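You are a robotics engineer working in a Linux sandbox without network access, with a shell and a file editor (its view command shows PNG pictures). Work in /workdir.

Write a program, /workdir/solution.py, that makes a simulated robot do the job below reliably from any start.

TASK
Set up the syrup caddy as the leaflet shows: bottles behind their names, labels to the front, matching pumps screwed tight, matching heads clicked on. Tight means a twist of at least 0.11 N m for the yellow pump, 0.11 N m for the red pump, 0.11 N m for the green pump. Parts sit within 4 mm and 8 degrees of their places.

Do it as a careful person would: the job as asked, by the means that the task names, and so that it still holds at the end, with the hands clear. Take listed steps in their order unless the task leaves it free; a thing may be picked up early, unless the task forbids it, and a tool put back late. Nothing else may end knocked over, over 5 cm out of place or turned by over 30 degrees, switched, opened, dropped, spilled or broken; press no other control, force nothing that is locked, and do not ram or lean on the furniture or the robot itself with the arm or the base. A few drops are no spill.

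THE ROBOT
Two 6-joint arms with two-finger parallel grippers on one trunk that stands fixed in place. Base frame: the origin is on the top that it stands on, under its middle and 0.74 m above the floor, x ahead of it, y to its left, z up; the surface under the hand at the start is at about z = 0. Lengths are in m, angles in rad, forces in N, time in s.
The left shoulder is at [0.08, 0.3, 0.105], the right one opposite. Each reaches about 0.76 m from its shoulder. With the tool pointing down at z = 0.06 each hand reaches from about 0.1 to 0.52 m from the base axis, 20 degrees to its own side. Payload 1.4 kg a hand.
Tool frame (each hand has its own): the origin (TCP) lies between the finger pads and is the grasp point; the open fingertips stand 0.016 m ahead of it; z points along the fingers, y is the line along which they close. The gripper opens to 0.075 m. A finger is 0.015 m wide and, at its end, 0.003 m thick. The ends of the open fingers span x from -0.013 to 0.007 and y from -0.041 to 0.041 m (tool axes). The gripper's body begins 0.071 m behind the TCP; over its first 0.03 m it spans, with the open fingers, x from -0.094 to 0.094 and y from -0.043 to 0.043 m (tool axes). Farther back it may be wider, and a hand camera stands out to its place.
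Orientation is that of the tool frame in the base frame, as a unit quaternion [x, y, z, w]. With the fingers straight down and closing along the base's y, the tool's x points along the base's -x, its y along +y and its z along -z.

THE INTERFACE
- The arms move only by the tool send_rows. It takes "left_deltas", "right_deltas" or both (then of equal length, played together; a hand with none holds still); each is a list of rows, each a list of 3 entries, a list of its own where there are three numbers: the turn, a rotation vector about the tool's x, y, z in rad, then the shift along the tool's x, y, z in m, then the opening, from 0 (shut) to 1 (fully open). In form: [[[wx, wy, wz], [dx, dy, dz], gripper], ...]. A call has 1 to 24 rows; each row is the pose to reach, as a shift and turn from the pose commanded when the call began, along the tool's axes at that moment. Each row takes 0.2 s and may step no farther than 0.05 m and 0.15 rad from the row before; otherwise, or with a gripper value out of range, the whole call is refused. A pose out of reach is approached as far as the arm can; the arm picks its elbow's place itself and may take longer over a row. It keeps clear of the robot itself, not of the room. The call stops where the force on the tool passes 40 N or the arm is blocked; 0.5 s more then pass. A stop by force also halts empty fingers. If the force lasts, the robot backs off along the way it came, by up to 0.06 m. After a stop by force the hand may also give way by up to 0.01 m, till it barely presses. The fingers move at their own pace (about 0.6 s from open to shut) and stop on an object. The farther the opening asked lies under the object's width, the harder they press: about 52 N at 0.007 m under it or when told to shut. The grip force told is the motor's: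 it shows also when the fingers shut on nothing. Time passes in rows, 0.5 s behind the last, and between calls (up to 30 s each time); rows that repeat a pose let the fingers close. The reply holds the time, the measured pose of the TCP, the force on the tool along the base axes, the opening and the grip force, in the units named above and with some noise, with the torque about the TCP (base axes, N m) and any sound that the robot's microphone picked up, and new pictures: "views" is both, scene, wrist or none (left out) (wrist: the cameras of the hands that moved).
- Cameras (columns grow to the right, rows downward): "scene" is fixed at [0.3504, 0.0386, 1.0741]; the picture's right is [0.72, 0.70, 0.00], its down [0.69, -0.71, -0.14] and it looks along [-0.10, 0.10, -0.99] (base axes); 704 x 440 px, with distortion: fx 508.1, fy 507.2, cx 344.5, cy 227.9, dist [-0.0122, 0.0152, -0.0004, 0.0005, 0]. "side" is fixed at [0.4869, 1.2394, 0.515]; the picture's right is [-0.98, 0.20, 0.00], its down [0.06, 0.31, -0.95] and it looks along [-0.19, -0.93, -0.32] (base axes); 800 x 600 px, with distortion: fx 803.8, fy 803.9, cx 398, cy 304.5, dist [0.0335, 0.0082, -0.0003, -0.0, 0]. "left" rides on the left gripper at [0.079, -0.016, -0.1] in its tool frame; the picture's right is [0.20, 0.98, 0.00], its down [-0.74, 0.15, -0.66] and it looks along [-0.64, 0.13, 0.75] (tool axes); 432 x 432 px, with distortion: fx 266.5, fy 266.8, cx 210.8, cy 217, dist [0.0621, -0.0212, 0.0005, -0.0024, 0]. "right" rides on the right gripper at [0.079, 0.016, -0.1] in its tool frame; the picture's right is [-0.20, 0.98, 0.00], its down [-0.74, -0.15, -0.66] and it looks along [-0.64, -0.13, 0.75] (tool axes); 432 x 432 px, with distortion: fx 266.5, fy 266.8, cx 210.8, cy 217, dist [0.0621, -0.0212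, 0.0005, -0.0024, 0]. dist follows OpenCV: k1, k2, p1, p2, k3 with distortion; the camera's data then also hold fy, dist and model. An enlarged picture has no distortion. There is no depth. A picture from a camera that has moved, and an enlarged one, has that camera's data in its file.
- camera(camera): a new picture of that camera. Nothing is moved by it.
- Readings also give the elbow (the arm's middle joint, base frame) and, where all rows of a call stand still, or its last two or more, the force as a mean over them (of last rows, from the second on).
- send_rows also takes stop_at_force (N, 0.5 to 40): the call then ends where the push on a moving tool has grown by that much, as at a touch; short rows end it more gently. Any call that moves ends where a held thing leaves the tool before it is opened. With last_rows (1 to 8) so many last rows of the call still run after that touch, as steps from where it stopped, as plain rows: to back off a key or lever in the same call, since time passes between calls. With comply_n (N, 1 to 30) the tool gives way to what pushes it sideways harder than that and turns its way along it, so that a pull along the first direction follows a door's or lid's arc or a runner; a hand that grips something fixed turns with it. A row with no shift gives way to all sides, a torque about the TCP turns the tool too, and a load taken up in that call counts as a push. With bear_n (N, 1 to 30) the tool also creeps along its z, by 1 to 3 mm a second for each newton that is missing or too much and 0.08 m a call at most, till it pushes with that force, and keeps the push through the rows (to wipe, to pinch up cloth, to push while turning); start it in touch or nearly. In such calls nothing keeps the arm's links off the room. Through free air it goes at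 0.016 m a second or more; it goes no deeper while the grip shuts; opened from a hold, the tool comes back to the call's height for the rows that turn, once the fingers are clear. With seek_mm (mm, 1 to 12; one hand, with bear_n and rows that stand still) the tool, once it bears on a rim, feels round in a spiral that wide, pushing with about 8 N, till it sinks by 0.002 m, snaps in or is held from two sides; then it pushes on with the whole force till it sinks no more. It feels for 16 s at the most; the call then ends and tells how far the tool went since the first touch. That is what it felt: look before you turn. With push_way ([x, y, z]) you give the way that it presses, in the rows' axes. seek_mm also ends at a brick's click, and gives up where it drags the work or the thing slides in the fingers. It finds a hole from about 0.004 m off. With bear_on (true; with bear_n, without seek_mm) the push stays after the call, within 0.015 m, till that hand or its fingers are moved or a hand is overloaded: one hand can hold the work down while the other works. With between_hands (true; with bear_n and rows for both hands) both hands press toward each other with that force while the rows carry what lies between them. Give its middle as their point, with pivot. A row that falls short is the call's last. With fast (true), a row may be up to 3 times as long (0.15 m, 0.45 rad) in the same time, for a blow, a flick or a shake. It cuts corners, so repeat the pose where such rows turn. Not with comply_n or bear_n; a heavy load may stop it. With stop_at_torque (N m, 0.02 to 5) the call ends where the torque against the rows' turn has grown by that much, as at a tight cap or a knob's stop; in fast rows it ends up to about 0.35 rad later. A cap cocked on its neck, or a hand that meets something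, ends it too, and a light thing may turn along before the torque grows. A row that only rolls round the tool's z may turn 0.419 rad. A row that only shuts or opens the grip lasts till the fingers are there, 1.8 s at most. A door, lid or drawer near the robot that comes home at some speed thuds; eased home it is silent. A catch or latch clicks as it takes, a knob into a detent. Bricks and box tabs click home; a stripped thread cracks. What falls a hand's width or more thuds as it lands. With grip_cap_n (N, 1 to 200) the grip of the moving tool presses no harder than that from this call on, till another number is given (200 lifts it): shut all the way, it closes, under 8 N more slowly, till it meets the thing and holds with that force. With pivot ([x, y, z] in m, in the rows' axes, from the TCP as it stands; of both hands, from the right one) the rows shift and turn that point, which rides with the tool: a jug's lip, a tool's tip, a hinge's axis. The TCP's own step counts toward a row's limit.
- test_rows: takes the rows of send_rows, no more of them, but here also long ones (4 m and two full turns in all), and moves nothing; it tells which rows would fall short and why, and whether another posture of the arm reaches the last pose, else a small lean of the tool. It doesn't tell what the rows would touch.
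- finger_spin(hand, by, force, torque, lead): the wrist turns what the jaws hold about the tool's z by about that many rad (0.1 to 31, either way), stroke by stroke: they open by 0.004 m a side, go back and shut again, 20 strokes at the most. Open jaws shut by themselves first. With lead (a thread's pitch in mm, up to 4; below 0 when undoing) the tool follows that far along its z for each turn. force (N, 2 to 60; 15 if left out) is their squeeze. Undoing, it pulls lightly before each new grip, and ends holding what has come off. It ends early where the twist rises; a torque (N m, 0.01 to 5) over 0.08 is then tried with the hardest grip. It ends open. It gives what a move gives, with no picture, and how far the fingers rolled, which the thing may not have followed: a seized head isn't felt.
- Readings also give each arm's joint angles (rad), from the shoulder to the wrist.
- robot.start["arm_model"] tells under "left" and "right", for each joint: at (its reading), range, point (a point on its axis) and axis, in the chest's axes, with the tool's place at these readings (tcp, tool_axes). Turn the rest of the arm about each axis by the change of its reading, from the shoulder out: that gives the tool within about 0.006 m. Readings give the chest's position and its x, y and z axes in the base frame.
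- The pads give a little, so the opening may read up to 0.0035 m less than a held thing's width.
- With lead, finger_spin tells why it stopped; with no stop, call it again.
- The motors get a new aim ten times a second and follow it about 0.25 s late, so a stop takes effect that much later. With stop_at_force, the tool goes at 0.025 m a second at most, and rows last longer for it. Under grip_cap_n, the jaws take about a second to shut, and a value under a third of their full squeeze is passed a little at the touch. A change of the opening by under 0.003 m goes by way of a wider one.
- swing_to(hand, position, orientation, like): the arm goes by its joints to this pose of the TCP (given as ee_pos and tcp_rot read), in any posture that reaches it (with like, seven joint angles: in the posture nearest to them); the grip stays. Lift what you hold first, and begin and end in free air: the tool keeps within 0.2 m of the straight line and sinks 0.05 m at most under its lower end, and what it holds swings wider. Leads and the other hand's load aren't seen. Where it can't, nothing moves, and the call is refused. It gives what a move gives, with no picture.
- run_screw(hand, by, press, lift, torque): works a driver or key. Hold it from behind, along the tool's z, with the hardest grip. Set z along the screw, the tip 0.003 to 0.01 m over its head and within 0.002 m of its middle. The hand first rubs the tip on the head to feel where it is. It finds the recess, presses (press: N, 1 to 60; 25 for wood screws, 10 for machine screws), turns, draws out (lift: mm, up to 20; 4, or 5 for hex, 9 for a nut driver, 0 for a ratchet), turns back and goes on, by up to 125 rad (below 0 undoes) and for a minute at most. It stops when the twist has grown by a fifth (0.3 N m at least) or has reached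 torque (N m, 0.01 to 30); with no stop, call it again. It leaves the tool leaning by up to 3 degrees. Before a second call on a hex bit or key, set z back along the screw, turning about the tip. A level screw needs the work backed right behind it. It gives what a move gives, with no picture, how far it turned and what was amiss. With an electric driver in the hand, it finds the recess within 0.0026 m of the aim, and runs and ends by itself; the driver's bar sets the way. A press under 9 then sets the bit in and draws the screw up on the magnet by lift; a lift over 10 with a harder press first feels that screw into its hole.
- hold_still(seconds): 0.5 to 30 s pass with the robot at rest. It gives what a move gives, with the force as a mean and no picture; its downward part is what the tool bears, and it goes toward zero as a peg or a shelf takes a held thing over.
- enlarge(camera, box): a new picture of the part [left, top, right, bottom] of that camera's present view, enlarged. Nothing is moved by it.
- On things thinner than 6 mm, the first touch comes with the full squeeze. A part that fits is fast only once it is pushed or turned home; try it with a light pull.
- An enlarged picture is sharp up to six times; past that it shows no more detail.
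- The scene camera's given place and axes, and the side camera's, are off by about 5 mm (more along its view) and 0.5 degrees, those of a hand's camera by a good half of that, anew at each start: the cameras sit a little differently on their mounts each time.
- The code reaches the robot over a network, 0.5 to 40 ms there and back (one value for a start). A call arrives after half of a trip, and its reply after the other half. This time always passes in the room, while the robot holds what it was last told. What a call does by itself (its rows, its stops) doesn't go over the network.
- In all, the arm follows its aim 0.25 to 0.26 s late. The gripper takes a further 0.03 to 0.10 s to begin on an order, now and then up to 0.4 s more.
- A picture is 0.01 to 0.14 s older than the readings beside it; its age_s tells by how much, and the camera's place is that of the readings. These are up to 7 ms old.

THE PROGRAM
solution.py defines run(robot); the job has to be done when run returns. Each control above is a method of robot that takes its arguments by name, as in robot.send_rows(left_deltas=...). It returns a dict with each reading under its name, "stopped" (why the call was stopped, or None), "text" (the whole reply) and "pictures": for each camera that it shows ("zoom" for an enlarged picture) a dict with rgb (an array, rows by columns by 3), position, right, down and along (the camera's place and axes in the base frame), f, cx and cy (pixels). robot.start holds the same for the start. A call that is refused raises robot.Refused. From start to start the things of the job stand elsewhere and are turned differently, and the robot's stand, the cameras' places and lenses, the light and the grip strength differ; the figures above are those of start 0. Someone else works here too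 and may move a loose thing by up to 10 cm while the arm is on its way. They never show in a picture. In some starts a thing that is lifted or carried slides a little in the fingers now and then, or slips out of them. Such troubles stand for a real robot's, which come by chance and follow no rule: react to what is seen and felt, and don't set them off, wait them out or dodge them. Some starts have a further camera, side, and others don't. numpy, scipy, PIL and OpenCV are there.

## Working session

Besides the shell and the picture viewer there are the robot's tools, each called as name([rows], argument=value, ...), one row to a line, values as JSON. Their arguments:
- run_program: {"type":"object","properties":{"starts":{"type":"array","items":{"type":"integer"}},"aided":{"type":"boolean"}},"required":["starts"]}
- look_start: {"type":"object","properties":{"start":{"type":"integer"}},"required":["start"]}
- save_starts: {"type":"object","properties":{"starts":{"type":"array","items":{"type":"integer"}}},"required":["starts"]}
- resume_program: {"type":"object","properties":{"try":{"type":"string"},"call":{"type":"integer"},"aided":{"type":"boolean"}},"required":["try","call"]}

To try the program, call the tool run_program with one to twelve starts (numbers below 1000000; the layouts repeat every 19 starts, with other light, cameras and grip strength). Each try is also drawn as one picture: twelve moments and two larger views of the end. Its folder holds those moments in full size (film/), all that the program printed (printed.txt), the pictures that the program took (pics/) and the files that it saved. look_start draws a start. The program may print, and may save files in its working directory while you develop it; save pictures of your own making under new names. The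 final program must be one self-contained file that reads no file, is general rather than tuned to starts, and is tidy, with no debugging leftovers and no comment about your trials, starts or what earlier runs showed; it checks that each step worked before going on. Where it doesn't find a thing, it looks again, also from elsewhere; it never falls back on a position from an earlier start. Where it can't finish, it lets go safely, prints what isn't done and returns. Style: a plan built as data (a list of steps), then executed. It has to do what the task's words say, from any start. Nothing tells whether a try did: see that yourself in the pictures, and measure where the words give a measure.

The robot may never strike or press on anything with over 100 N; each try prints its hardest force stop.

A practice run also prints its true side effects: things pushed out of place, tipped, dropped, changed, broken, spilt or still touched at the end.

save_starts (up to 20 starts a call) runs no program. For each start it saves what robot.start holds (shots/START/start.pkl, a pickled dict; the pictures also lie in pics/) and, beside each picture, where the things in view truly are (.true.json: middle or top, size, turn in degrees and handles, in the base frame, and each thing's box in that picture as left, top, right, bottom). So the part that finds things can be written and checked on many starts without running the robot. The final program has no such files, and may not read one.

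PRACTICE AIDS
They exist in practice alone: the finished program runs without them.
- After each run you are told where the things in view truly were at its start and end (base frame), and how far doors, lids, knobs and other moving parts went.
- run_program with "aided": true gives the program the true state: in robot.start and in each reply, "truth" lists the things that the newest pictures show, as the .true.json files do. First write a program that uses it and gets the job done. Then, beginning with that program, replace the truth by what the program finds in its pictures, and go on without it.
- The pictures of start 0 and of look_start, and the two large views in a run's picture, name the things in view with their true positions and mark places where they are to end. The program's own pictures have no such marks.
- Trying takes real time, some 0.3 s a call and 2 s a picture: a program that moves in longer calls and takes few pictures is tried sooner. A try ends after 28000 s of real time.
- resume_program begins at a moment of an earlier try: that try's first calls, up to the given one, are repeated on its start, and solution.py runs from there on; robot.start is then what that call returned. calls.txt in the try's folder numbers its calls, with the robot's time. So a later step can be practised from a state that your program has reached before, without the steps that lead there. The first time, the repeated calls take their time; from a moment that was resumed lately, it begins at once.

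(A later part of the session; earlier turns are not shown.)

run_program(starts=[137,139,138,131,125,135,162,163,164,165,166,167], aided=true)

```text
start 137: the program ran to its end; ended at 915 s after 599 calls; force stops 0; side effects: none; picture: runs/040_start137/film.png
truly, at the start (base frame, m): small vanilla bottle middle [0.4, 0.428, 0.062], turned -152.0 degrees; small cherry bottle middle [0.438, 0.173, 0.062], turned 5.0 degrees; small mint bottle middle [0.506, 0.288, 0.062], turned -85.0 degrees; yellow pump middle [0.263, -0.029, 0.089], turned -157.0 degrees; yellow pump head middle [0.105, 0.152, 0.011], turned -131.0 degrees; red pump middle [0.377, 0.018, 0.089], turned -157.0 degrees; red pump head middle [0.07, 0.105, 0.011], turned -86.0 degrees; green pump middle [0.32, -0.006, 0.089], turned -157.0 degrees; green pump head middle [0.099, -0.052, 0.011], turned -101.0 degrees; syrup caddy middle [0.315, 0.216, 0.018], turned -135.0 degrees; pump stand middle [0.32, -0.006, 0.056], turned -157.0 degrees; syrup leaflet middle [0.616, -0.031, 0.133], turned -138.0 degrees
truly, at the end (base frame, m): small vanilla bottle middle [0.379, 0.279, 0.071], turned -137.0 degrees; small cherry bottle middle [0.315, 0.216, 0.071], turned -137.0 degrees; small mint bottle middle [0.251, 0.152, 0.071], turned -138.0 degrees; yellow pump middle [0.379, 0.279, 0.096], turned -106.0 degrees; yellow pump head middle [0.37, 0.288, 0.165], turned -136.0 degrees; red pump middle [0.315, 0.216, 0.096], turned -137.0 degrees; red pump head middle [0.306, 0.224, 0.165], turned -135.0 degrees; green pump middle [0.251, 0.152, 0.096], turned -138.0 degrees; green pump head middle [0.243, 0.161, 0.165], turned -136.0 degrees; pump stand middle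 [0.32, -0.006, 0.056], turned -157.0 degrees; syrup leaflet middle [0.616, -0.031, 0.133], turned -138.0 degrees
The caddy is set up.

start 139: the program ran to its end; ended at 1417 s after 1526 calls; force stops 0; side effects: none; picture: runs/040_start139/film.png
truly, at the start (base frame, m): small vanilla bottle middle [0.378, 0.469, 0.062], turned 34.0 degrees; small cherry bottle middle [0.445, 0.194, 0.062], turned -154.0 degrees; small mint bottle middle [0.473, 0.304, 0.062], turned 44.0 degrees; yellow pump middle [0.278, 0.043, 0.089], turned -153.0 degrees; yellow pump head middle [0.132, 0.237, 0.011], turned -172.0 degrees; red pump middle [0.388, 0.099, 0.089], turned -153.0 degrees; red pump head middle [0.117, 0.089, 0.011], turned -122.0 degrees; green pump middle [0.333, 0.071, 0.089], turned -153.0 degrees; green pump head middle [0.189, -0.04, 0.011], turned -147.0 degrees; syrup caddy middle [0.279, 0.251, 0.018], turned -135.0 degrees; pump stand middle [0.333, 0.071, 0.056], turned -153.0 degrees; syrup leaflet middle [0.495, -0.065, 0.133], turned -139.0 degrees
truly, at the end (base frame, m): small vanilla bottle middle [0.343, 0.314, 0.071], turned -137.0 degrees; small cherry bottle middle [0.279, 0.25, 0.071], turned -136.0 degrees; small mint bottle middle [0.216, 0.187, 0.071], turned -137.0 degrees; yellow pump middle [0.343, 0.314, 0.096], turned -105.0 degrees; yellow pump head middle [0.334, 0.323, 0.165], turned -135.0 degrees; red pump middle [0.279, 0.25, 0.096], turned -135.0 degrees; red pump head middle [0.271, 0.259, 0.165], turned -135.0 degrees; green pump middle [0.216, 0.187, 0.096], turned -152.0 degrees; green pump head middle [0.207, 0.195, 0.165], turned -135.0 degrees; syrup leaflet middle [0.495,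 -0.065, 0.133], turned -139.0 degrees; pump stand middle [0.333, 0.071, 0.056], turned -153.0 degrees
Could not get the yellow head within reach: the yellow head is not where it was thought to be. 248
Could not stand the yellow bottle behind its name: the left arm was stopped: stopped in row 1 (left hand): the held thing left the tool; the commanded pose is now the measured one. 358
Could not stand the yellow bottle behind its name: there is no clear way for the hand. 505
Could not stand the yellow bottle behind its name: no hand can take the yellow bottle to its place. 765
Could not stand the yellow bottle behind its name: no hand can take the yellow bottle to its place. 1066
The caddy is set up.

start 138: the program ran to its end; ended at 1218 s after 834 calls; force stops 0; side effects: none; picture: runs/040_start138/film.png
truly, at the start (base frame, m): small vanilla bottle middle [0.331, 0.384, 0.062], turned -79.0 degrees; small cherry bottle middle [0.463, 0.158, 0.062], turned -158.0 degrees; small mint bottle middle [0.553, 0.309, 0.062], turned 52.0 degrees; yellow pump middle [0.278, 0.009, 0.089], turned -143.0 degrees; yellow pump head middle [0.136, 0.21, 0.011], turned -179.0 degrees; red pump middle [0.378, 0.083, 0.089], turned -143.0 degrees; red pump head middle [0.158, 0.046, 0.011], turned -152.0 degrees; green pump middle [0.328, 0.046, 0.089], turned -143.0 degrees; green pump head middle [0.13, 0.002, 0.011], turned -125.0 degrees; syrup caddy middle [0.315, 0.216, 0.018], turned -135.0 degrees; pump stand middle [0.328, 0.046, 0.056], turned -143.0 degrees; syrup leaflet middle [0.539, -0.088, 0.133], turned -136.0 degrees
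truly, at the end (base frame, m): small vanilla bottle middle [0.379, 0.279, 0.071], turned -137.0 degrees; small cherry bottle middle [0.315, 0.216, 0.071], turned -138.0 degrees; small mint bottle middle [0.251, 0.152, 0.071], turned -136.0 degrees; yellow pump middle [0.379, 0.279, 0.096], turned -91.0 degrees; yellow pump head middle [0.37, 0.288, 0.165], turned -135.0 degrees; red pump middle [0.315, 0.216, 0.096], turned -122.0 degrees; red pump head middle [0.306, 0.224, 0.165], turned -135.0 degrees; green pump middle [0.251, 0.152, 0.096], turned -136.0 degrees; green pump head middle [0.243, 0.16, 0.165], turned -135.0 degrees
Could not find everything: the yellow head has not been found. 77
Could not get the yellow head within reach: the yellow head is not where it was thought to be. 221
The caddy is set up.

start 131: the program ran to its end; ended at 904 s after 658 calls; force stops 0; side effects: none; picture: runs/040_start131/film.png
truly, at the start (base frame, m): small vanilla bottle middle [0.456, 0.37, 0.062], turned -103.0 degrees; small cherry bottle middle [0.429, 0.167, 0.062], turned 34.0 degrees; small mint bottle middle [0.584, 0.257, 0.062], turned -100.0 degrees; yellow pump middle [0.298, -0.023, 0.089], turned -113.0 degrees; yellow pump head middle [0.115, 0.18, 0.011], turned -178.0 degrees; red pump middle [0.347, 0.091, 0.089], turned -113.0 degrees; red pump head middle [0.07, 0.076, 0.011], turned -94.0 degrees; green pump middle [0.322, 0.034, 0.089], turned -113.0 degrees; green pump head middle [0.158, -0.078, 0.011], turned -108.0 degrees; syrup caddy middle [0.315, 0.216, 0.018], turned -135.0 degrees; pump stand middle [0.322, 0.034, 0.056], turned -113.0 degrees; syrup leaflet middle [0.561, -0.038, 0.133], turned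 -137.0 degrees
truly, at the end (base frame, m): small vanilla bottle middle [0.379, 0.279, 0.071], turned -136.0 degrees; small cherry bottle middle [0.315, 0.216, 0.071], turned -137.0 degrees; small mint bottle middle [0.251, 0.152, 0.071], turned -138.0 degrees; yellow pump middle [0.379, 0.279, 0.096], turned -62.0 degrees; yellow pump head middle [0.37, 0.287, 0.165], turned -135.0 degrees; red pump middle [0.315, 0.216, 0.096], turned -94.0 degrees; red pump head middle [0.306, 0.224, 0.165], turned -135.0 degrees; green pump middle [0.251, 0.152, 0.096], turned -108.0 degrees; green pump head middle [0.243, 0.161, 0.165], turned -135.0 degrees; syrup leaflet middle [0.561, -0.038, 0.133], turned -137.0 degrees; pump stand middle [0.322, 0.034, 0.056], turned -113.0 degrees
The caddy is set up.

start 125: the program ran to its end; ended at 893 s after 563 calls; force stops 0; side effects: none; picture: runs/040_start125/film.png
truly, at the start (base frame, m): small vanilla bottle middle [0.435, 0.341, 0.062], turned 114.0 degrees; small cherry bottle middle [0.46, 0.127, 0.062], turned 12.0 degrees; small mint bottle middle [0.558, 0.165, 0.062], turned -98.0 degrees; yellow pump middle [0.306, -0.13, 0.089], turned -115.0 degrees; yellow pump head middle [0.126, 0.092, 0.011], turned -142.0 degrees; red pump middle [0.358, -0.018, 0.089], turned -115.0 degrees; red pump head middle [0.159, -0.04, 0.011], turned -143.0 degrees; green pump middle [0.332, -0.074, 0.089], turned -115.0 degrees; green pump head middle [0.156, -0.114, 0.011], turned -146.0 degrees; syrup caddy middle [0.315, 0.145, 0.018], turned -135.0 degrees; pump stand middle [0.332, -0.074, 0.056], turned -115.0 degrees; syrup leaflet middle [0.578, -0.107, 0.133], turned -131.0 degrees
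truly, at the end (base frame, m): small vanilla bottle middle [0.378, 0.209, 0.071], turned -138.0 degrees; small cherry bottle middle [0.315, 0.145, 0.071], turned -136.0 degrees; small mint bottle middle [0.251, 0.081, 0.071], turned -137.0 degrees; yellow pump middle [0.378, 0.209, 0.096], turned -92.0 degrees; yellow pump head middle [0.37, 0.217, 0.165], turned -135.0 degrees; red pump middle [0.315, 0.145, 0.096], turned -109.0 degrees; red pump head middle [0.307, 0.154, 0.165], turned -135.0 degrees; green pump middle [0.251, 0.081, 0.096], turned -109.0 degrees; green pump head middle [0.243, 0.09, 0.165], turned -134.0 degrees; pump stand middle [0.332, -0.074, 0.056], turned -115.0 degrees
The caddy is set up.

start 135: the program ran to its end; ended at 950 s after 656 calls; force stops 0; side effects: none; picture: runs/040_start135/film.png
truly, at the start (base frame, m): small vanilla bottle middle [0.379, 0.367, 0.062], turned -47.0 degrees; small cherry bottle middle [0.438, 0.103, 0.062], turned 100.0 degrees; small mint bottle middle [0.541, 0.237, 0.062], turned 51.0 degrees; yellow pump middle [0.294, -0.071, 0.089], turned -164.0 degrees; yellow pump head middle [0.121, 0.098, 0.011], turned -131.0 degrees; red pump middle [0.413, -0.036, 0.089], turned -164.0 degrees; red pump head middle [0.158, 0.008, 0.011], turned 80.0 degrees; green pump middle [0.354, -0.054, 0.089], turned -164.0 degrees; green pump head middle [0.108, -0.056, 0.011], turned -107.0 degrees; syrup caddy middle [0.315, 0.145, 0.018], turned -135.0 degrees; pump stand middle [0.354, -0.054, 0.056], turned -164.0 degrees; syrup leaflet middle [0.566, -0.127, 0.133], turned -136.0 degrees
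truly, at the end (base frame, m): small vanilla bottle middle [0.378, 0.209, 0.071], turned -137.0 degrees; small cherry bottle middle [0.315, 0.145, 0.071], turned -137.0 degrees; small mint bottle middle [0.251, 0.081, 0.071], turned -138.0 degrees; yellow pump middle [0.378, 0.209, 0.096], turned -120.0 degrees; yellow pump head middle [0.37, 0.217, 0.165], turned -135.0 degrees; red pump middle [0.315, 0.145, 0.096], turned -137.0 degrees; red pump head middle [0.307, 0.153, 0.165], turned -135.0 degrees; green pump middle [0.251, 0.081, 0.096], turned -167.0 degrees; green pump head middle [0.243, 0.09, 0.165], turned -135.0 degrees; syrup leaflet middle [0.566, -0.127, 0.133], turned -136.0 degrees
The caddy is set up.

start 162: the program ran to its end; ended at 854 s after 613 calls; force stops 0; side effects: none; picture: runs/040_start162/film.png
truly, at the start (base frame, m): small vanilla bottle middle [0.454, 0.32, 0.062], turned -128.0 degrees; small cherry bottle middle [0.452, 0.089, 0.062], turned -18.0 degrees; small mint bottle middle [0.541, 0.256, 0.062], turned -138.0 degrees; yellow pump middle [0.258, -0.069, 0.089], turned -166.0 degrees; yellow pump head middle [0.094, 0.058, 0.011], turned -147.0 degrees; red pump middle [0.378, -0.04, 0.089], turned -166.0 degrees; red pump head middle [0.13, 0.109, 0.011], turned -141.0 degrees; green pump middle [0.318, -0.054, 0.089], turned -166.0 degrees; green pump head middle [0.172, -0.133, 0.011], turned -118.0 degrees; syrup caddy middle [0.315, 0.145, 0.018], turned -135.0 degrees; pump stand middle [0.318, -0.054, 0.056], turned -166.0 degrees; syrup leaflet middle [0.538, -0.144, 0.133], turned -139.0 degrees
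truly, at the end (base frame, m): small vanilla bottle middle [0.378, 0.209, 0.071], turned -138.0 degrees; small cherry bottle middle [0.316, 0.145, 0.071], turned -135.0 degrees; small mint bottle middle [0.251, 0.081, 0.071], turned -137.0 degrees; yellow pump middle [0.378, 0.209, 0.096], turned -120.0 degrees; yellow pump head middle [0.37, 0.217, 0.165], turned -135.0 degrees; red pump middle [0.316, 0.145, 0.096], turned -164.0 degrees; red pump head middle [0.308, 0.154, 0.165], turned -135.0 degrees; green pump middle [0.251, 0.081, 0.096], turned -169.0 degrees; green pump head middle [0.242, 0.09, 0.165], turned -135.0 degrees; syrup leaflet middle [0.538, -0.144, 0.133], turned -139.0 degrees; pump stand middle [0.318, -0.054, 0.056], turned -166.0 degrees
The caddy is set up.

start 163: the program ran to its end; ended at 874 s after 553 calls; force stops 0; side effects: none; picture: runs/040_start163/film.png
truly, at the start (base frame, m): small vanilla bottle middle [0.435, 0.341, 0.062], turned 114.0 degrees; small cherry bottle middle [0.46, 0.127, 0.062], turned 12.0 degrees; small mint bottle middle [0.558, 0.165, 0.062], turned -98.0 degrees; yellow pump middle [0.306, -0.13, 0.089], turned -115.0 degrees; yellow pump head middle [0.126, 0.092, 0.011], turned -142.0 degrees; red pump middle [0.358, -0.018, 0.089], turned -115.0 degrees; red pump head middle [0.159, -0.04, 0.011], turned -143.0 degrees; green pump middle [0.332, -0.074, 0.089], turned -115.0 degrees; green pump head middle [0.156, -0.114, 0.011], turned -146.0 degrees; syrup caddy middle [0.315, 0.145, 0.018], turned -135.0 degrees; pump stand middle [0.332, -0.074, 0.056], turned -115.0 degrees; syrup leaflet middle [0.578, -0.107, 0.133], turned -131.0 degrees
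truly, at the end (base frame, m): small vanilla bottle middle [0.379, 0.208, 0.071], turned -137.0 degrees; small cherry bottle middle [0.315, 0.144, 0.071], turned -136.0 degrees; small mint bottle middle [0.251, 0.081, 0.071], turned -138.0 degrees; yellow pump middle [0.379, 0.208, 0.096], turned -94.0 degrees; yellow pump head middle [0.37, 0.217, 0.165], turned -135.0 degrees; red pump middle [0.315, 0.144, 0.096], turned -105.0 degrees; red pump head middle [0.306, 0.153, 0.165], turned -135.0 degrees; green pump middle [0.251, 0.081, 0.096], turned -107.0 degrees; green pump head middle [0.242, 0.09, 0.165], turned -135.0 degrees
The caddy is set up.

start 164: the program ran to its end; ended at 872 s after 557 calls; force stops 0; side effects: none; picture: runs/040_start164/film.png
truly, at the start (base frame, m): small vanilla bottle middle [0.48, 0.287, 0.062], turned -92.0 degrees; small cherry bottle middle [0.441, 0.043, 0.062], turned -128.0 degrees; small mint bottle middle [0.559, 0.165, 0.062], turned -134.0 degrees; yellow pump middle [0.242, -0.122, 0.089], turned -139.0 degrees; yellow pump head middle [0.151, 0.059, 0.011], turned -178.0 degrees; red pump middle [0.335, -0.04, 0.089], turned -139.0 degrees; red pump head middle [0.113, -0.002, 0.011], turned -133.0 degrees; green pump middle [0.289, -0.081, 0.089], turned -139.0 degrees; green pump head middle [0.137, -0.097, 0.011], turned -142.0 degrees; pump stand middle [0.289, -0.081, 0.056], turned -139.0 degrees; syrup caddy middle [0.315, 0.145, 0.018], turned -135.0 degrees; syrup leaflet middle [0.501, -0.192, 0.133], turned -132.0 degrees
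truly, at the end (base frame, m): small vanilla bottle middle [0.378, 0.209, 0.071], turned -137.0 degrees; small cherry bottle middle [0.315, 0.145, 0.071], turned -137.0 degrees; small mint bottle middle [0.251, 0.081, 0.071], turned -137.0 degrees; yellow pump middle [0.378, 0.209, 0.096], turned -91.0 degrees; yellow pump head middle [0.37, 0.217, 0.165], turned -135.0 degrees; red pump middle [0.315, 0.145, 0.096], turned -122.0 degrees; red pump head middle [0.306, 0.154, 0.165], turned -135.0 degrees; green pump middle [0.251, 0.081, 0.096], turned -123.0 degrees; green pump head middle [0.242, 0.09, 0.165], turned -135.0 degrees
The caddy is set up.

start 165: the program ran to its end; ended at 1049 s after 756 calls; force stops 0; side effects: none; picture: runs/040_start165/film.png
truly, at the start (base frame, m): small vanilla bottle middle [0.461, 0.224, 0.062], turned 54.0 degrees; small cherry bottle middle [0.398, 0.124, 0.062], turned -46.0 degrees; small mint bottle middle [0.495, 0.395, 0.062], turned -120.0 degrees; yellow pump middle [0.225, -0.07, 0.089], turned -127.0 degrees; yellow pump head middle [0.164, 0.114, 0.011], turned -56.0 degrees; red pump middle [0.3, 0.028, 0.089], turned -127.0 degrees; red pump head middle [0.067, 0.049, 0.011], turned -117.0 degrees; green pump middle [0.262, -0.021, 0.089], turned -127.0 degrees; green pump head middle [0.124, 0.002, 0.011], turned 77.0 degrees; syrup caddy middle [0.315, 0.216, 0.018], turned -135.0 degrees; syrup leaflet middle [0.463, -0.088, 0.133], turned -136.0 degrees; pump stand middle [0.262, -0.021, 0.056], turned -127.0 degrees
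truly, at the end (base frame, m): small vanilla bottle middle [0.378, 0.279, 0.071], turned -138.0 degrees; small cherry bottle middle [0.315, 0.216, 0.071], turned -137.0 degrees; small mint bottle middle [0.251, 0.152, 0.071], turned -138.0 degrees; yellow pump middle [0.378, 0.279, 0.096], turned -63.0 degrees; yellow pump head middle [0.138, -0.254, 0.011], turned -173.0 degrees; red pump middle [0.315, 0.216, 0.096], turned -93.0 degrees; red pump head middle [0.306, 0.224, 0.165], turned -135.0 degrees; green pump middle [0.251, 0.152, 0.096], turned -123.0 degrees; green pump head middle [0.243, 0.161, 0.165], turned -135.0 degrees; syrup leaflet middle [0.463, -0.088, 0.133], turned -136.0 degrees; pump stand middle [0.262, -0.021, 0.056], turned -127.0 degrees
Could not click the yellow head on: the yellow head is not where it was thought to be. 527
Could not get the yellow head within reach: the left arm was stopped: stopped in row 16 (left hand): the held thing left the tool; the commanded pose is now the measured one. 593
Could not get the yellow head within reach: no hand can take the yellow head to its place. 609
Could not get the yellow head within reach: no hand can take the yellow head to its place. 618
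Could not get the yellow head within reach: no hand can take the yellow head to its place. 627
Could not click the yellow head on: no hand can take the yellow head to its place. 711
Could not click the yellow head on: no hand can take the yellow head to its place. 720
Could not click the yellow head on: no hand can take the yellow head to its place. 729
Could not click the yellow head on: no hand can take the yellow head to its place. 738
Not done: click the yellow head on.

start 166: the program ran to its end; ended at 947 s after 604 calls; force stops 0; side effects: none; picture: runs/040_start166/film.png
truly, at the start (base frame, m): small vanilla bottle middle [0.387, 0.355, 0.062], turned -57.0 degrees; small cherry bottle middle [0.483, 0.088, 0.062], turned -23.0 degrees; small mint bottle middle [0.503, 0.195, 0.062], turned -78.0 degrees; yellow pump middle [0.352, -0.101, 0.089], turned -128.0 degrees; yellow pump head middle [0.222, 0.19, 0.011], turned 109.0 degrees; red pump middle [0.428, -0.003, 0.089], turned -128.0 degrees; red pump head middle [0.215, -0.013, 0.011], turned -93.0 degrees; green pump middle [0.39, -0.052, 0.089], turned -128.0 degrees; green pump head middle [0.111, -0.045, 0.011], turned -130.0 degrees; syrup caddy middle [0.35, 0.18, 0.018], turned -135.0 degrees; pump stand middle [0.39, -0.052, 0.056], turned -128.0 degrees; syrup leaflet middle [0.606, -0.086, 0.133], turned -134.0 degrees
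truly, at the end (base frame, m): small vanilla bottle middle [0.414, 0.244, 0.071], turned -137.0 degrees; small cherry bottle middle [0.35, 0.18, 0.071], turned -138.0 degrees; small mint bottle middle [0.286, 0.117, 0.071], turned -137.0 degrees; yellow pump middle [0.414, 0.244, 0.096], turned -92.0 degrees; yellow pump head middle [0.406, 0.252, 0.165], turned -136.0 degrees; red pump middle [0.35, 0.18, 0.096], turned -122.0 degrees; red pump head middle [0.342, 0.189, 0.165], turned -135.0 degrees; green pump middle [0.286, 0.117, 0.096], turned -123.0 degrees; green pump head middle [0.278, 0.125, 0.165], turned -134.0 degrees; pump stand middle [0.39, -0.052, 0.056], turned -128.0 degrees; syrup leaflet middle [0.606, -0.086, 0.133], turned -134.0 degrees
The caddy is set up.

start 167: the program ran to its end; ended at 1040 s after 718 calls; force stops 0; side effects: none; picture: runs/040_start167/film.png
truly, at the start (base frame, m): small vanilla bottle middle [0.379, 0.327, 0.062], turned -131.0 degrees; small cherry bottle middle [0.449, 0.057, 0.062], turned 37.0 degrees; small mint bottle middle [0.538, 0.132, 0.062], turned -34.0 degrees; yellow pump middle [0.304, -0.113, 0.089], turned -142.0 degrees; yellow pump head middle [0.096, 0.072, 0.011], turned -161.0 degrees; red pump middle [0.402, -0.037, 0.089], turned -142.0 degrees; red pump head middle [0.104, -0.051, 0.011], turned -81.0 degrees; green pump middle [0.353, -0.075, 0.089], turned -142.0 degrees; green pump head middle [0.019, -0.106, 0.011], turned -166.0 degrees; syrup caddy middle [0.279, 0.11, 0.018], turned -135.0 degrees; pump stand middle [0.353, -0.075, 0.056], turned -142.0 degrees; syrup leaflet middle [0.526, -0.16, 0.133], turned -137.0 degrees
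truly, at the end (base frame, m): small vanilla bottle middle [0.343, 0.173, 0.071], turned -138.0 degrees; small cherry bottle middle [0.279, 0.11, 0.071], turned -138.0 degrees; small mint bottle middle [0.216, 0.046, 0.071], turned -137.0 degrees; yellow pump middle [0.343, 0.173, 0.096], turned -122.0 degrees; yellow pump head middle [0.334, 0.182, 0.165], turned -135.0 degrees; red pump middle [0.279, 0.11, 0.096], turned -138.0 degrees; red pump head middle [0.271, 0.118, 0.165], turned -135.0 degrees; green pump middle [0.216, 0.046, 0.096], turned -151.0 degrees; green pump head middle [0.207, 0.054, 0.165], turned -135.0 degrees; syrup leaflet middle [0.526, -0.16, 0.133], turned -137.0 degrees; pump stand middle [0.353, -0.075, 0.056], turned -142.0 degrees
The caddy is set up.
```

```bash
cd /workdir; ls runs/040_start165 runs/040_start165/film | head -40; grep -v "^   label\|^   stroke\|^   fingers\|^   print" runs/040_start165/say.txt | cut -c1-200 | sed -n 1,140p
```

```text
runs/040_start165:
calls.txt
film
film.png
log.pkl
pics
printed.txt
say.txt
solution.py

runs/040_start165/film:
00_0s.png
01_56s.png
02_120s.png
03_175s.png
04_247s.png
05_390s.png
06_543s.png
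07_823s.png
08_911s.png
09_975s.png
10_1046s.png
11_1049s.png
STEP raise the hands 1
 print 0.332
 search leaflet leaflet 0.57 [388 -19 -0];
STEP find everything 4
 print 0.36
 search leaflet leaflet 0.82 [390 -15 0];
 search caddy caddy 0.87 [311 221 0];
 search stand stand 0.76 [254 -15 -0];
 search green bottle bottle 0.75 [489 398 1];
 search red bottle bottle 0.71 [392 128 0];
 search yellow bottle bottle 0.66 [454 228 -0];
 search green pump pump 0.87 stand [257 -16 112];
 search red pump pump 0.91 stand [295 33 112];
 search yellow pump pump 0.94 stand [219 -65 113];
 search green head head 0.98 [106 10 0];
 search red head head 0.99 [72 48 -1];
 search yellow head head 0.91 [168 125 0];
 fingers 0.97 {'fingers': np.float64(0.9722222222222222)}
 label green bottle bottle [nan nan 0.57 -0 ] 60
 label red bottle bottle [nan nan nan nan] 44
 label yellow bottle bottle [nan nan -0.02 nan] 55
 #18 [-2.7 0.8 1.4] c83 s77 gb74 rb88 yb86 rp71 f99 | 
 label green bottle bottle [nan nan nan nan] 60
 label red bottle bottle [nan nan nan nan] 44
 label yellow bottle bottle [nan nan 0.01 -0.01] 55
 #21 [-0 -1.3 0.4] c96 gb62 rb50 yb83 f77 | 
 label red bottle bottle [nan nan 0.03 nan] 45
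 label yellow bottle bottle [nan nan -0 nan] 55
 #25 [-0.9 0 0.7] c85 s76 rb89 yb85 gp100 rp83 yp95 yh98 f95 | 
 label green bottle bottle [nan nan nan nan] 60
 label yellow bottle bottle [nan nan nan nan] 55
 #27 [-0.1 -0.2 -2.3] gb80 yb87 f99 | 
 search yellow bottle bottle 0.24 [533 173 -0];
 label red bottle bottle [nan nan -0.14 nan] 45
 #31 [0 0.9 -0.1] c97 s61 gb29 rb76 f100 | 
 search yellow bottle
 fingers 0.85 {'fingers': np.float64(0.8513513513513513)}
 label green bottle bottle [nan nan nan nan] 60
 label red bottle bottle [-0.02 nan nan 0.95] 45
 #37 [-5.7 -0 -2.7] c80 s87 gb57 rb79 gp97 rp95 yp99 gh89 f85 | 
 label green bottle bottle [nan nan nan nan] 60
 label red bottle bottle [-0.01 nan nan 0.71] 45
 #40 [-0 0.3 -0.2] c87 s83 gb74 rb74 gp99 rp99 yp97 gh93 rh100 f65 | 
 label red bottle bottle [nan nan nan nan] 45
 #44 [-0.2 -0.2 0.1] c67 s75 rb80 gp100 rp97 yp92 f96 | 
 label green bottle bottle [nan nan nan nan] 60
 label red bottle bottle [-0.02 nan nan 0.65] 45
 #47 [-0.9 0.6 0 ] c76 s83 gb76 rb73 gp99 rp93 yp96 gh100 rh100 f87 | 
 search yellow bottle bottle 0.46 [517 453 0];
 label green bottle bottle [nan nan nan nan] 59
 #51 [-0.3 -0.2 -0.7] gb98 yb0 f100 | 
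 search yellow bottle
 #56 [-0.3 0.9 -1.9] c94 s75 gp92 rp92 yp100 gh100 rh100 yh84 f97 | 
 search yellow bottle
 label red bottle bottle [nan nan -0.01 nan] 45
 #59 [-1 -2.2 -0.8] c100 s90 rb79 gp78 rp89 f58 | 
 search yellow bottle bottle 0.73 [457 223 0];
STEP read the names on the caddy 61
 label red bottle bottle [nan nan -0.36 nan] 45
 label yellow bottle bottle [nan nan -0 nan] 55
 #62 [-0.2 -0.1 0.6] s95 rb77 yh83 yb77 f76 | c[0.93 0.93 0.93 0.93] d[-0.1 0.1 -0 0 0 0 ] e[-3.8 0 -0.1 179.8]
STEP get the yellow head within reach 63
STEP get the red head within reach 66
 #132 [1.1 1.9 -1.1] gh83 yh96 f91 | rh[0.94 0.95 0.95] d[-0.1 -0.3 0.1 0.1 0 0.4] e[-3.7 1.2 -0.4 0.5]
 #135 [0.5 0.1 -0.1] gh60 yh100 f85 | rh[0.93 0.93 0.93] d[-0.1 0 -0 0.1 0 0 ] e[-3.8 1.3 -0.4 0.5]
 #140 [-0.2 -0.5 -0.2] gh100 yh96 f85 | rh[0.75 0.97 0.64 0.93] d[0.4 -0.5 -4.9 4.2 -0 -7.6] e[-5.3 0.7 1.9 0.4]
 #144 [0.7 -0.3 0.3] c54 f80 | rh[0.94 0.96 0.95 0.95] d[-0.1 0 0.2 0 -0.2 0.1] e[-5.2 1.9 4 0 ]
 #150 [0.4 0.3 -0.9] c65 f95 | rh[0.90 0.89 0.89 0.88] d[0.9 -0.2 0.1 0 0.1 -0.3] e[-4.5 0.8 0.1 -0.3]
STEP get the green head within reach 151
STEP stand the yellow bottle behind its name 154
 label green bottle bottle [nan nan nan nan] 60
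 label red bottle bottle [nan nan nan nan] 45
 label yellow bottle bottle [nan -0.01 0.02 nan] 56
 #156 [-0.7 -0.1 -2.2] gb73 rb75 f95 | yb[0.84 0.84 0.84 0.84] d[-1.2 0.5 0 -0.1 -0 0.5] e[-5.6 0.3 0.3 1.9]
 label green bottle bottle [nan nan nan nan] 59
 label yellow bottle bottle [nan nan -0.01 0 ] 55
 #159 [-0.6 0.1 -1.3] c96 gb90 f98 | yb[0.84 0.84 0.85 0.85] d[-0 0.3 0.1 0.2 0.1 -0.5] e[-5.6 0.5 0.3 1.4]
 label red bottle bottle [nan 0.06 nan nan] 45
 label yellow bottle bottle [nan -0.02 nan nan] 54
 #163 [-0.2 -0.4 -0.7] c100 s85 rb60 f97 | yb[0.75 0.83 0.84 0.82] d[-0.5 0.2 0.3 0.3 0 -1.4] e[-6.1 0.8 0.6 -0 ]
 label yellow bottle bottle [nan -0.01 nan nan] 54
 #166 [-0.8 -0.4 -0.2] c91 rb0 f95 | yb[0.86 0.87 0.87 0.87] d[-0 0.2 0 0 0 0.4] e[-6.1 1 0.6 0.4]
 #171 [0.5 -0.2 0 ] c71 f95 | yb[0.86 0.87 0.81 0.80] d[0.1 0.9 -0.4 -0.7 -0 0.2] e[-4.9 1 1.8 0.3]
 #175 [0.5 -1.1 0.1] rh96 f91 | yb[0.76 0.83 0.83 0.83] d[-0 -0.8 -0.3 0.3 -0.1 -0.4] e[-4.2 0.3 1.8 0.2] c[0.90 0.94 0.90 0.90] d[0 0 0 -0 0 0] e[-5.1 -0.2 -0.4 0.1]
 #178 [-0.2 0.5 -0.1] gb25 rh100 f95 | yb[0.81 0.80 0.80 0.80] d[0 -0.1 -0 0 -0 -0 ] e[-5.3 -0.9 2.3 0.2] c[0.91 0.92 0.91 0.90] d[0.1 0 0 -0 0 -0.1] e[-5 -0.1 -0.4 0 ]
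 label green bottle bottle [nan nan nan -0.01] 59
 label yellow bottle bottle [nan 0.02 nan nan] -134
 #188 [0.5 -0.3 -0.3] c83 gb72 rh91 f99 | yb[0.79 0.84 0.84 0.76] d[-0.7 -0.6 0.6 0.1 -0.3 1.1] e[-5 0.1 0.5 1.1]
 label green bottle bottle [nan nan 0.41 -0.01] 59
 label red bottle bottle [nan nan -0.13 nan] 45
 label yellow bottle bottle [0.92 nan nan nan] -134
 #191 [0.2 -1.6 -0.5] c81 gb78 rb59 f98 | yb[0.79 0.81 0.81] d[-0.6 0 0 -0.1 0.3 -0.2] e[-4.4 0.7 0.6 1 ]
STEP stand the red bottle behind its name 192
 label green bottle bottle [nan nan nan nan] 59
 label yellow bottle bottle [nan -0.03 nan nan] -134
 label red bottle bottle [nan nan nan nan] -46
 #194 [0.2 0.7 -0.3] c98 gb54 rh100 yb91 f74 | rb[0.75 0.75 0.75 0.74] d[-0.1 -0.1 0 -0 0.1 -0.1] e[-4.8 0.4 0.2 0.4]
 label yellow bottle bottle [nan nan nan nan] -134
 label red bottle bottle [0.84 nan nan nan] -45
 #197 [-0.1 0 -0.1] c92 rh100 yb54 f83 | rb[0.63 0.64 0.64 0.78] d[-0.1 -0.5 0 -0 0.1 0.5] e[-4.9 -0 0.2 1 ]
 label yellow bottle bottle [nan nan nan nan] -134
 #202 [0.7 -0.6 0 ] c87 rh100 yb54 f82 | rb[0.66 0.71 0.71 0.44] d[-0.7 -0.3 -0.3 0.2 0 -0.1] e[-5.4 -0.1 1.3 0.4]
 label yellow bottle bottle [0.45 -0.02 nan nan] -134
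 #205 [0.2 -0.9 -0.4] s79 rp98 yb89 f95 | rb[0.64 0.69 0.69 0.53] d[-0 0.1 -0.1 -0 -0.1 0 ] e[-5.3 1.3 0.5 0.6] c[0.87 0.56 0.88 0.88] d[-0.1 0.6 -0.2 0.1 -0.1 -0.2] e[-5.4 0.2 -0.6 -0.1]
 label yellow bottle bottle [0.48 -0.03 nan nan] -134
 #211 [0.4 -0.1 0.1] s77 rp97 yb88 f95 | rb[0.65 0.67 0.67 0.61] d[-0.1 0 -0.1 -0 -0 0.1] e[-4.5 0.6 0.3 0.8] c[0.89 0.89 0.90 0.90] d[-0 0 -0 0 -0 -0] e[-5.4 0.2 -0.6 -0.1]
 label green bottle bottle [nan nan nan nan] 59
 label yellow bottle bottle [nan -0.06 nan nan] -134
 label red bottle bottle [0.71 nan nan nan] -137
 #219 [0.4 -0.4 -0 ] c93 s85 gb81 rp92 yh86 yb83 f99 | rb[0.83 0.85 0.85 0.85] d[-0.5 -0.2 0.6 -0.2 0 -1.9] e[-4 1.7 -0.1 -1 ]
STEP stand the green bottle behind its name 220
 label green bottle bottle [0.62 nan nan nan] -120
 #222 [0.3 -1.9 -0.8] c100 f99 | gb[0.86 0.85 0.85 0.85] d[0.1 0.3 -0 -0.1 0 0.5] e[-4.1 -0.5 0.7 -0.2]
 label green bottle bottle [0.68 nan nan nan] -120
 #225 [0.1 -0.7 -0.3] f98 | gb[0.76 0.76 0.79 0.68] d[-0 0 0 0 0 -0.1] e[-4.1 -0.4 0.7 -0.2]
 #230 [0 0 0] f92 | gb[0.66 0.81 0.52 0.67] d[-0.3 0.1 0.2 -0.1 0.3 0.4] e[-5.3 -0.9 0.3 -0.8]
 label red bottle bottle [0.71 -0.06 nan nan] -137
 #233 [-0.5 0.5 -0.4] s91 rb76 gp94 yp75 yh96 yb38 f88 | gb[0.48 0.60 0.50 0.61] d[-0.1 0.3 -0.5 -0.2 -0.3 0 ] e[-5.3 0.3 0.1 0.1] c[0.75 0.76 0.76 0.76] d[0.1 -0.1 -0 0 -0 0 ] e[-5.3 -0 -0.7 -0.1]
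 label red bottle bottle [0.75 -0.04 nan nan] -137
 #239 [-0.1 -0.4 0.2] s95 rb77 gp96 yp74 yh93 f91 | gb[0.65 0.65 0.56 0.50] d[-0 0.2 -0 -0.1 -0 0 ] e[-4.9 0.1 0.2 0 ] c[0.75 0.76 0.76 0.50] d[0 0 -0 0 -0 0] e[-5.3 -0 -0.7 -0.1]
 label red bottle bottle [0.55 nan nan nan] -137
 label yellow bottle bottle [nan nan nan nan] -134
 label green bottle bottle [0.58 nan nan nan] -135
 #247 [-0.2 0.1 0.1] c96 s83 rb79 gp94 rp92 yp87 yh62 yb92 f88 | gb[0.72 0.75 0.75 0.75] d[-1 0.6 0.7 -0.2 -0.1 -0.2] e[-4 0.6 -0.5 -0.3]
STEP put the yellow pump into its bottle 248
 #250 [-0.6 1.6 0.1] s80 gp93 f91 | yp[0.80 0.85 0.85 0.86] d[0.7 0.5 -0.3 -0.2 0.4 -0 ] e[-6.1 -0.9 0.4 179.8]
 #253 [-0.5 0.6 -1 ] s77 gp91 f94 | yp[0.82 0.82 0.82] d[-0.1 0.1 -0.1 0.1 -0.1 0 ] e[-6 -1 0.3 179.8]
 #258 [0.1 0.6 0.2] s100 gp84 f99 | yp[0.87 0.88 0.88 0.88] d[0.7 -0.2 -0.5 -0 0.4 -0 ] e[-6.2 -0 0.3 60.7]
 label yellow bottle bottle [nan nan nan nan] -135
 #261 [-0.2 -0.4 -0.1] f97 | yp[0.92 0.92 0.92 0.90] d[0 0 -0 0 -0 0.1] e[-4.7 0.4 0.9 60.3] yb[0.56 0.72 0.72 0.71] d[-1.2 -0.5 0 0.1 -0.1 -0.5] e[-3.7 1.7 0.6 0.5]
 label yellow bottle bottle [nan nan nan nan] -135
 #265 [-0.1 -0 0 ] f95 | yp[0.91 0.91 0.91 0.89] d[0 0 -0 0 -0 0.1] e[-4.1 0.8 0.3 60.4] yb[0.72 0.72 0.72 0.72] d[-0.2 0.1 -0 -0 -0 -0.2] e[-3.6 1.7 0.6 0.2]
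 label yellow bottle bottle [nan nan nan nan] -134
 #268 [-0.4 -0.8 -0.6] c93 yb88 f95 | yp[0.87 0.89 0.89 0.89] d[0 -0 -0.1 -0 0 0 ] e[-3.8 0.5 0.5 60.4]
 label yellow bottle bottle [nan nan nan nan] -134
 #276 [-0.1 0.2 -0.1] c100 yb85 f98 | yp[0.89 0.90 0.90 0.90] d[0.1 -0.1 -0.3 -0 -0.3 0 ] e[-4.7 0.3 0.4 -74.1]
STEP screw the yellow pump tight 277
 label red bottle bottle [nan nan nan nan] -137
 label yellow bottle bottle [nan nan nan nan] -134
 #279 [0.1 -0.5 -0.6] c78 rb85 rh100 yb94 f97 | yp[0.78 0.83 0.83] d[-0.1 0.2 -0.1 0.1 0.2 -0 ] e[-4.5 0.5 0.2 -73.7]
```

View /workdir/runs/040_start165/film.png

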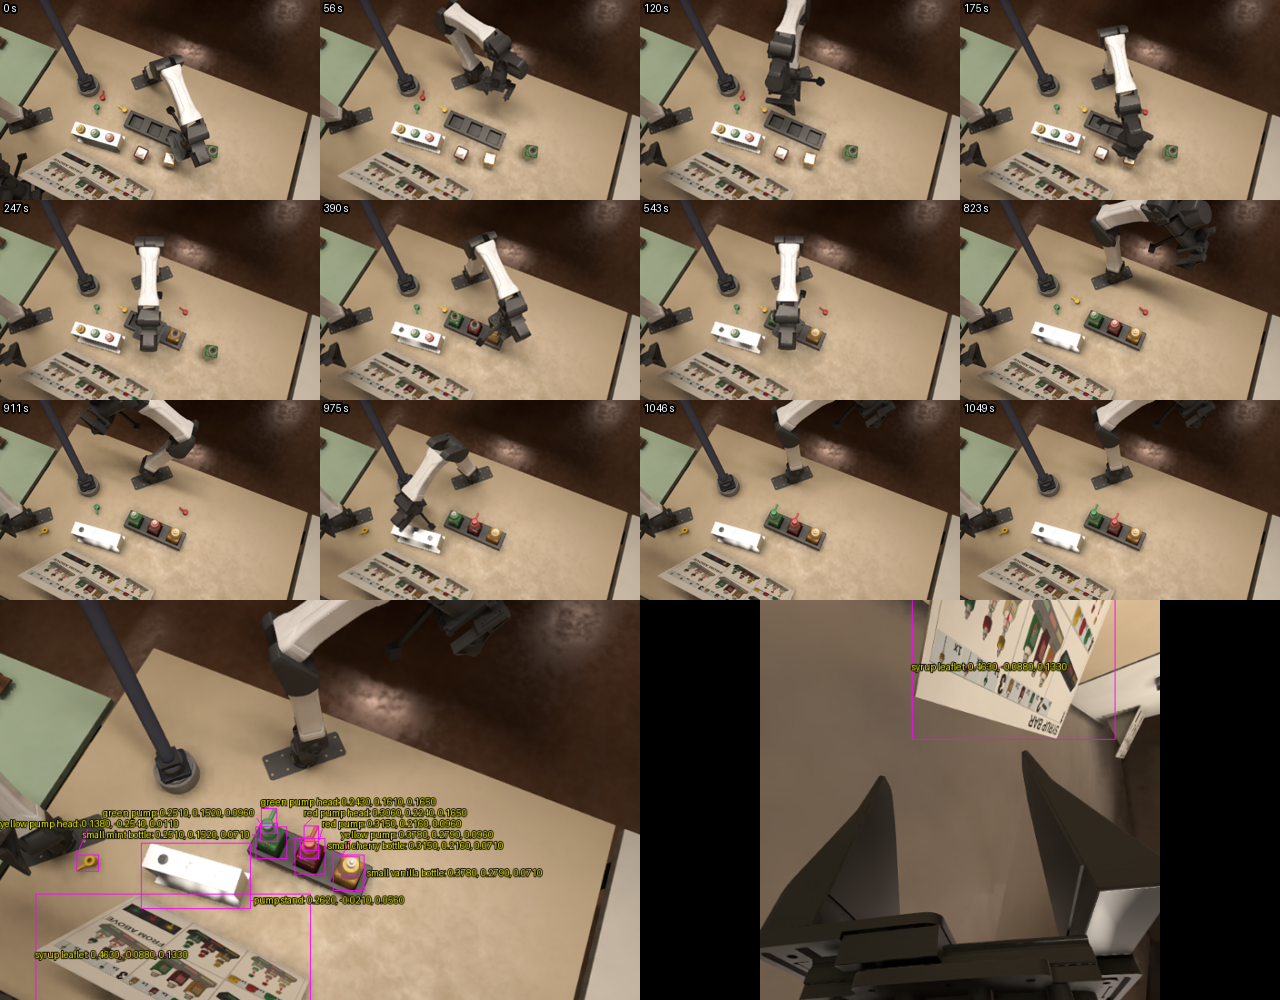

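```bash
cd /workdir; grep -v "^ label\|^ stroke\|^ fingers\|^ print" runs/040_start165/say.txt | cut -c1-220 | awk '/click the yellow/{f=1} f' | head -90; sed -n 505,600p runs/040_start165/calls.txt | cut -c1-170
```

```text
STEP click the yellow head on 519
 #524 [-0.3 0.7 -0.6] c70 s81 gb100 rh98 f71 | yh[0.00 0.00 0.00 0.00 0.00 0.01 0.00] d[-0 -0 -0 -0 0 -0] e[49.3 18.3 0.2 -0.4]
 #526 [0.1 -0.1 -0 ] c92 s82 gb100 rh98 f71 | yh[0.01 0.00 0.01 0.00 0.01 0.01 0.01] d[-0 0 0 0 0 -0] e[49.3 18.3 0.2 -0.4]
TROUBLE the yellow head is not where it was thought to be
STEP free the left hand 527
STEP free the right hand 528
STEP look the table over 528
 search leaflet leaflet 0.74 [391 -18 -0];
 search yellow head head 0.88 [116 103 0]; left-si 0.56 [113 113 12]; right-s 0.51 [122 93 12]; upturne 0.68 [116 103 20];
 #541 [0.3 -0 -0.3] s89 gp64 gh100 yh99 f97 | 
 search yellow head head 0.96 [115 103 0]; left-si 0.58 [108 100 12]; right-s 0.57 [108 99 11]; upturne 0.72 [116 103 20];
STEP get the yellow head within reach 544
 #583 [0.6 0.3 -0 ] c67 s100 gh96 f96 | yh[0.97 0.96 0.96] d[-0.1 0.3 -0.1 0.1 -0 0.3] e[-5.1 0.4 0.1 0.2]
 #586 [0.3 -0.1 -0 ] c45 gh97 f99 | yh[0.94 0.94] d[-0 0.1 0 0 -0 -0 ] e[-5.2 0.7 0.1 1.2]
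 #591 [-0 -0.2 0.1] c55 gh100 f89 | yh[0.94 0.97 0.98 0.97] d[0.6 0.1 -0.7 0.2 0 8.3] e[-4.3 0.8 0.4 0.6]
TROUBLE the left arm was stopped: stopped in row 16 (left hand): the held thing left the tool; the commanded pose is now the measured one
STEP free the left hand 593
STEP free the right hand 594
STEP look the table over 594
 search leaflet leaflet 0.78 [391 -18 -0];
 search yellow head head 0.74 [133 -241 0]; left-si 0.54 [123 -238 12]; right-s 0.54 [143 -237 12]; upturne 0.75 [133 -241 21];
 #605 [-0.1 0.4 0.1] s66 yh84 f91 | 
 search yellow head head 0.74 [134 -243 0]; left-si 0.36 [122 -243 12]; right-s 0.45 [144 -240 12]; upturne 0.92 [133 -243 21];
STEP get the yellow head within reach 608
TROUBLE no hand can take the yellow head to its place
STEP free the left hand 609
STEP free the right hand 609
STEP look the table over 609
 search leaflet leaflet 0.84 [392 -18 -0];
STEP get the yellow head within reach 618
TROUBLE no hand can take the yellow head to its place
STEP free the left hand 618
STEP free the right hand 618
STEP look the table over 618
 search leaflet leaflet 0.84 [392 -18 -0];
STEP get the yellow head within reach 627
TROUBLE no hand can take the yellow head to its place
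STEP free the left hand 627
STEP free the right hand 627
STEP look the table over 627
 search leaflet leaflet 0.84 [392 -18 -0];
STEP click the red head on 636
 #641 [-0.4 -0.1 0.3] c67 yb83 f99 | rh[0.92 0.93] d[0.4 -0.4 0.2 0 0.1 0.1] e[-4.2 1.2 0.3 0.2]
 #644 [-0.2 0.4 -0.3] c50 f97 | rh[0.82 0.90] d[-1.1 1.5 0.2 -0.1 -0 0.3] e[-5.3 2.7 0.5 0.5]
 #649 [0 0 0.1] c38 f75 | rh[0.97 0.97 0.97] d[-1 -0.1 -1.3 -0.1 -0 -0.4] e[-5.2 2.5 1.5 0.2]
 #652 [0.2 0.6 -0.1] c100 s89 gb67 rb83 gp96 yp100 yb73 f80 | rh[0.96 0.97 0.97] d[0.2 -0 -0.2 0.1 0.1 0 ] e[-4.8 0.5 0.4 0.6] rp[0.91 0.92 0.92 0.92] d[-0.1 0 0 -0 0.1 0 ] e[-4.7 0.8 -0.4 -43.7]
 #658 [-0.4 -1.2 0.1] c100 s86 gb73 rb66 gp96 yp100 yb76 f75 | rh[0.98 0.98 0.98 0.81] d[0.1 -0 -0.1 0.1 0.1 0 ] e[-3.8 1.5 1.4 0.5] rp[0.91 0.92 0.92 0.92] d[-0.2 0 0 -0 0.1 -0 ] e[-4.5 1 -0.3 -43.8]
 press -0.2 heard: snap
 #670 [0.4 0.5 -0.1] c98 s88 gb65 rb75 gp99 rp92 yp98 yb80 f99 | rh[0.90 0.90 0.90 0.90] d[0.2 -0.2 0.6 0.1 0.2 -0.5] e[-3.9 1.5 0.8 -0.8]
STEP click the green head on 671
 #677 [2.4 -1.1 -1.5] f82 | gh[0.94 0.95] d[-0.3 0.3 0.2 -0.1 -0.1 0.1] e[-4.5 1.2 0.1 -0.6]
 #680 [0.1 0 -0.1] f88 | gh[0.84 0.84 0.84] d[-0 -0 0 0 -0 0.1] e[-4.6 1.2 0.1 -0.5]
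 #686 [0 0 -0.1] f69 | gh[0.93 0.92 0.92 0.92] d[1.5 -0.2 0.7 -0.4 -0.3 -0.8] e[-3.5 1.2 1.3 0.2]
 #690 [-1.4 -0.3 -0.6] c82 s76 gb52 rb51 rp100 yp93 rh100 yb40 f82 | gh[0.81 0.81 0.81 0.81] d[0 -0.1 0 0.1 0 0 ] e[-4.4 0.6 0.5 0.4] gp[0.91 0.90 0.91 0.91] d[0.1 -0.1 0 0 0 0 ] e[-4.4 1.1 -0.4 -12.2]
 #696 [-0.2 0.3 -0.5] c69 s74 gb53 rb52 rp100 yp90 rh100 yb38 f85 | gh[0.84 0.84 0.84 0.84] d[0 0 -0 0 0 -0] e[-4.1 1.1 0.5 0.8] gp[0.92 0.92 0.92 0.92] d[-0.1 -0.1 0.1 -0 0 0 ] e[-4.6 1.3 -0.3 -12.3]
 press -4.7 heard: snap
 #708 [-0.1 0.2 0 ] c47 s91 gb62 rb54 gp98 rp100 yp100 rh100 yb36 f95 | gh[0.99 0.99 0.99 0.99] d[0.2 -0.3 0.7 0.3 -0.2 -0.1] e[-4.9 0.4 1 0 ]
STEP click the yellow head on 709
TROUBLE no hand can take the yellow head to its place
STEP free the left hand 711
STEP free the right hand 711
STEP look the table over 711
 search leaflet leaflet 0.84 [392 -18 -0];
STEP click the yellow head on 720
TROUBLE no hand can take the yellow head to its place
STEP free the left hand 720
STEP free the right hand 720
STEP look the table over 720
 search leaflet leaflet 0.84 [392 -17 -0];
STEP click the yellow head on 729
TROUBLE no hand can take the yellow head to its place
STEP free the left hand 729
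STEP free the right hand 729
STEP look the table over 729
 search leaflet leaflet 0.61 [399 -10 0];
STEP click the yellow head on 738
TROUBLE no hand can take the yellow head to its place
STEP free the left hand 738
STEP free the right hand 738
STEP look the table over 738
 search leaflet leaflet 0.84 [392 -17 0];
STEP look the caddy over 747
 search leaflet leaflet 0.84 [392 -17 -0];
STEP park the left arm 756
STEP park the right arm 756
505 783.2 s send_rows
506 785.2 s send_rows
507 787.1 s send_rows
508 789.1 s send_rows
509 791.0 s send_rows
510 792.9 s send_rows
511 794.9 s send_rows
512 796.8 s send_rows
513 798.8 s send_rows
514 800.7 s send_rows
515 801.7 s send_rows
516 801.7 s camera
517 801.8 s enlarge
518 804.6 s send_rows
519 804.7 s test_rows
520 804.7 s test_rows
521 804.7 s test_rows
522 809.7 s send_rows
523 809.7 s camera
524 809.8 s enlarge
525 811.4 s camera
526 811.5 s enlarge
527 815.3 s send_rows
528 821.0 s send_rows
529 822.8 s send_rows
530 822.8 s camera
531 822.9 s enlarge
532 822.9 s enlarge
533 823.0 s enlarge
534 823.0 s enlarge
535 823.1 s enlarge
536 823.1 s enlarge
537 823.2 s enlarge
538 823.2 s enlarge
539 842.1 s send_rows
540 845.7 s send_rows
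541 845.7 s camera
542 845.9 s camera
543 845.9 s enlarge
544 856.2 s test_rows
545 856.3 s test_rows
546 856.3 s test_rows
547 856.4 s test_rows
548 856.4 s test_rows
549 856.4 s test_rows
550 856.5 s test_rows
551 856.5 s test_rows
552 856.5 s test_rows
553 856.6 s test_rows
554 856.6 s test_rows
555 856.6 s test_rows
556 856.7 s test_rows
557 856.7 s test_rows
558 856.8 s test_rows
559 856.8 s test_rows
560 856.8 s test_rows
561 856.9 s test_rows
562 856.9 s test_rows
563 857.0 s test_rows
564 857.0 s test_rows
565 857.0 s test_rows
566 857.1 s test_rows
567 857.1 s test_rows
568 857.1 s test_rows
569 857.2 s test_rows
570 857.2 s test_rows
571 857.2 s test_rows
572 857.3 s test_rows
573 857.3 s test_rows
574 859.8 s test_rows
575 859.8 s test_rows
576 859.8 s test_rows
577 859.9 s test_rows
578 859.9 s test_rows
579 859.9 s test_rows
580 865.4 s send_rows
581 866.5 s send_rows
582 866.5 s camera
583 866.6 s enlarge
584 868.8 s send_rows
585 868.8 s camera
586 868.9 s enlarge
587 870.6 s send_rows
588 873.0 s send_rows
589 874.9 s send_rows
590 875.0 s camera
591 875.0 s enlarge
592 878.9 s send_rows
593 879.9 s send_rows
594 884.8 s send_rows
595 884.8 s camera
596 884.9 s enlarge
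597 884.9 s enlarge
598 885.0 s enlarge
599 885.0 s enlarge
600 885.1 s enlarge
```

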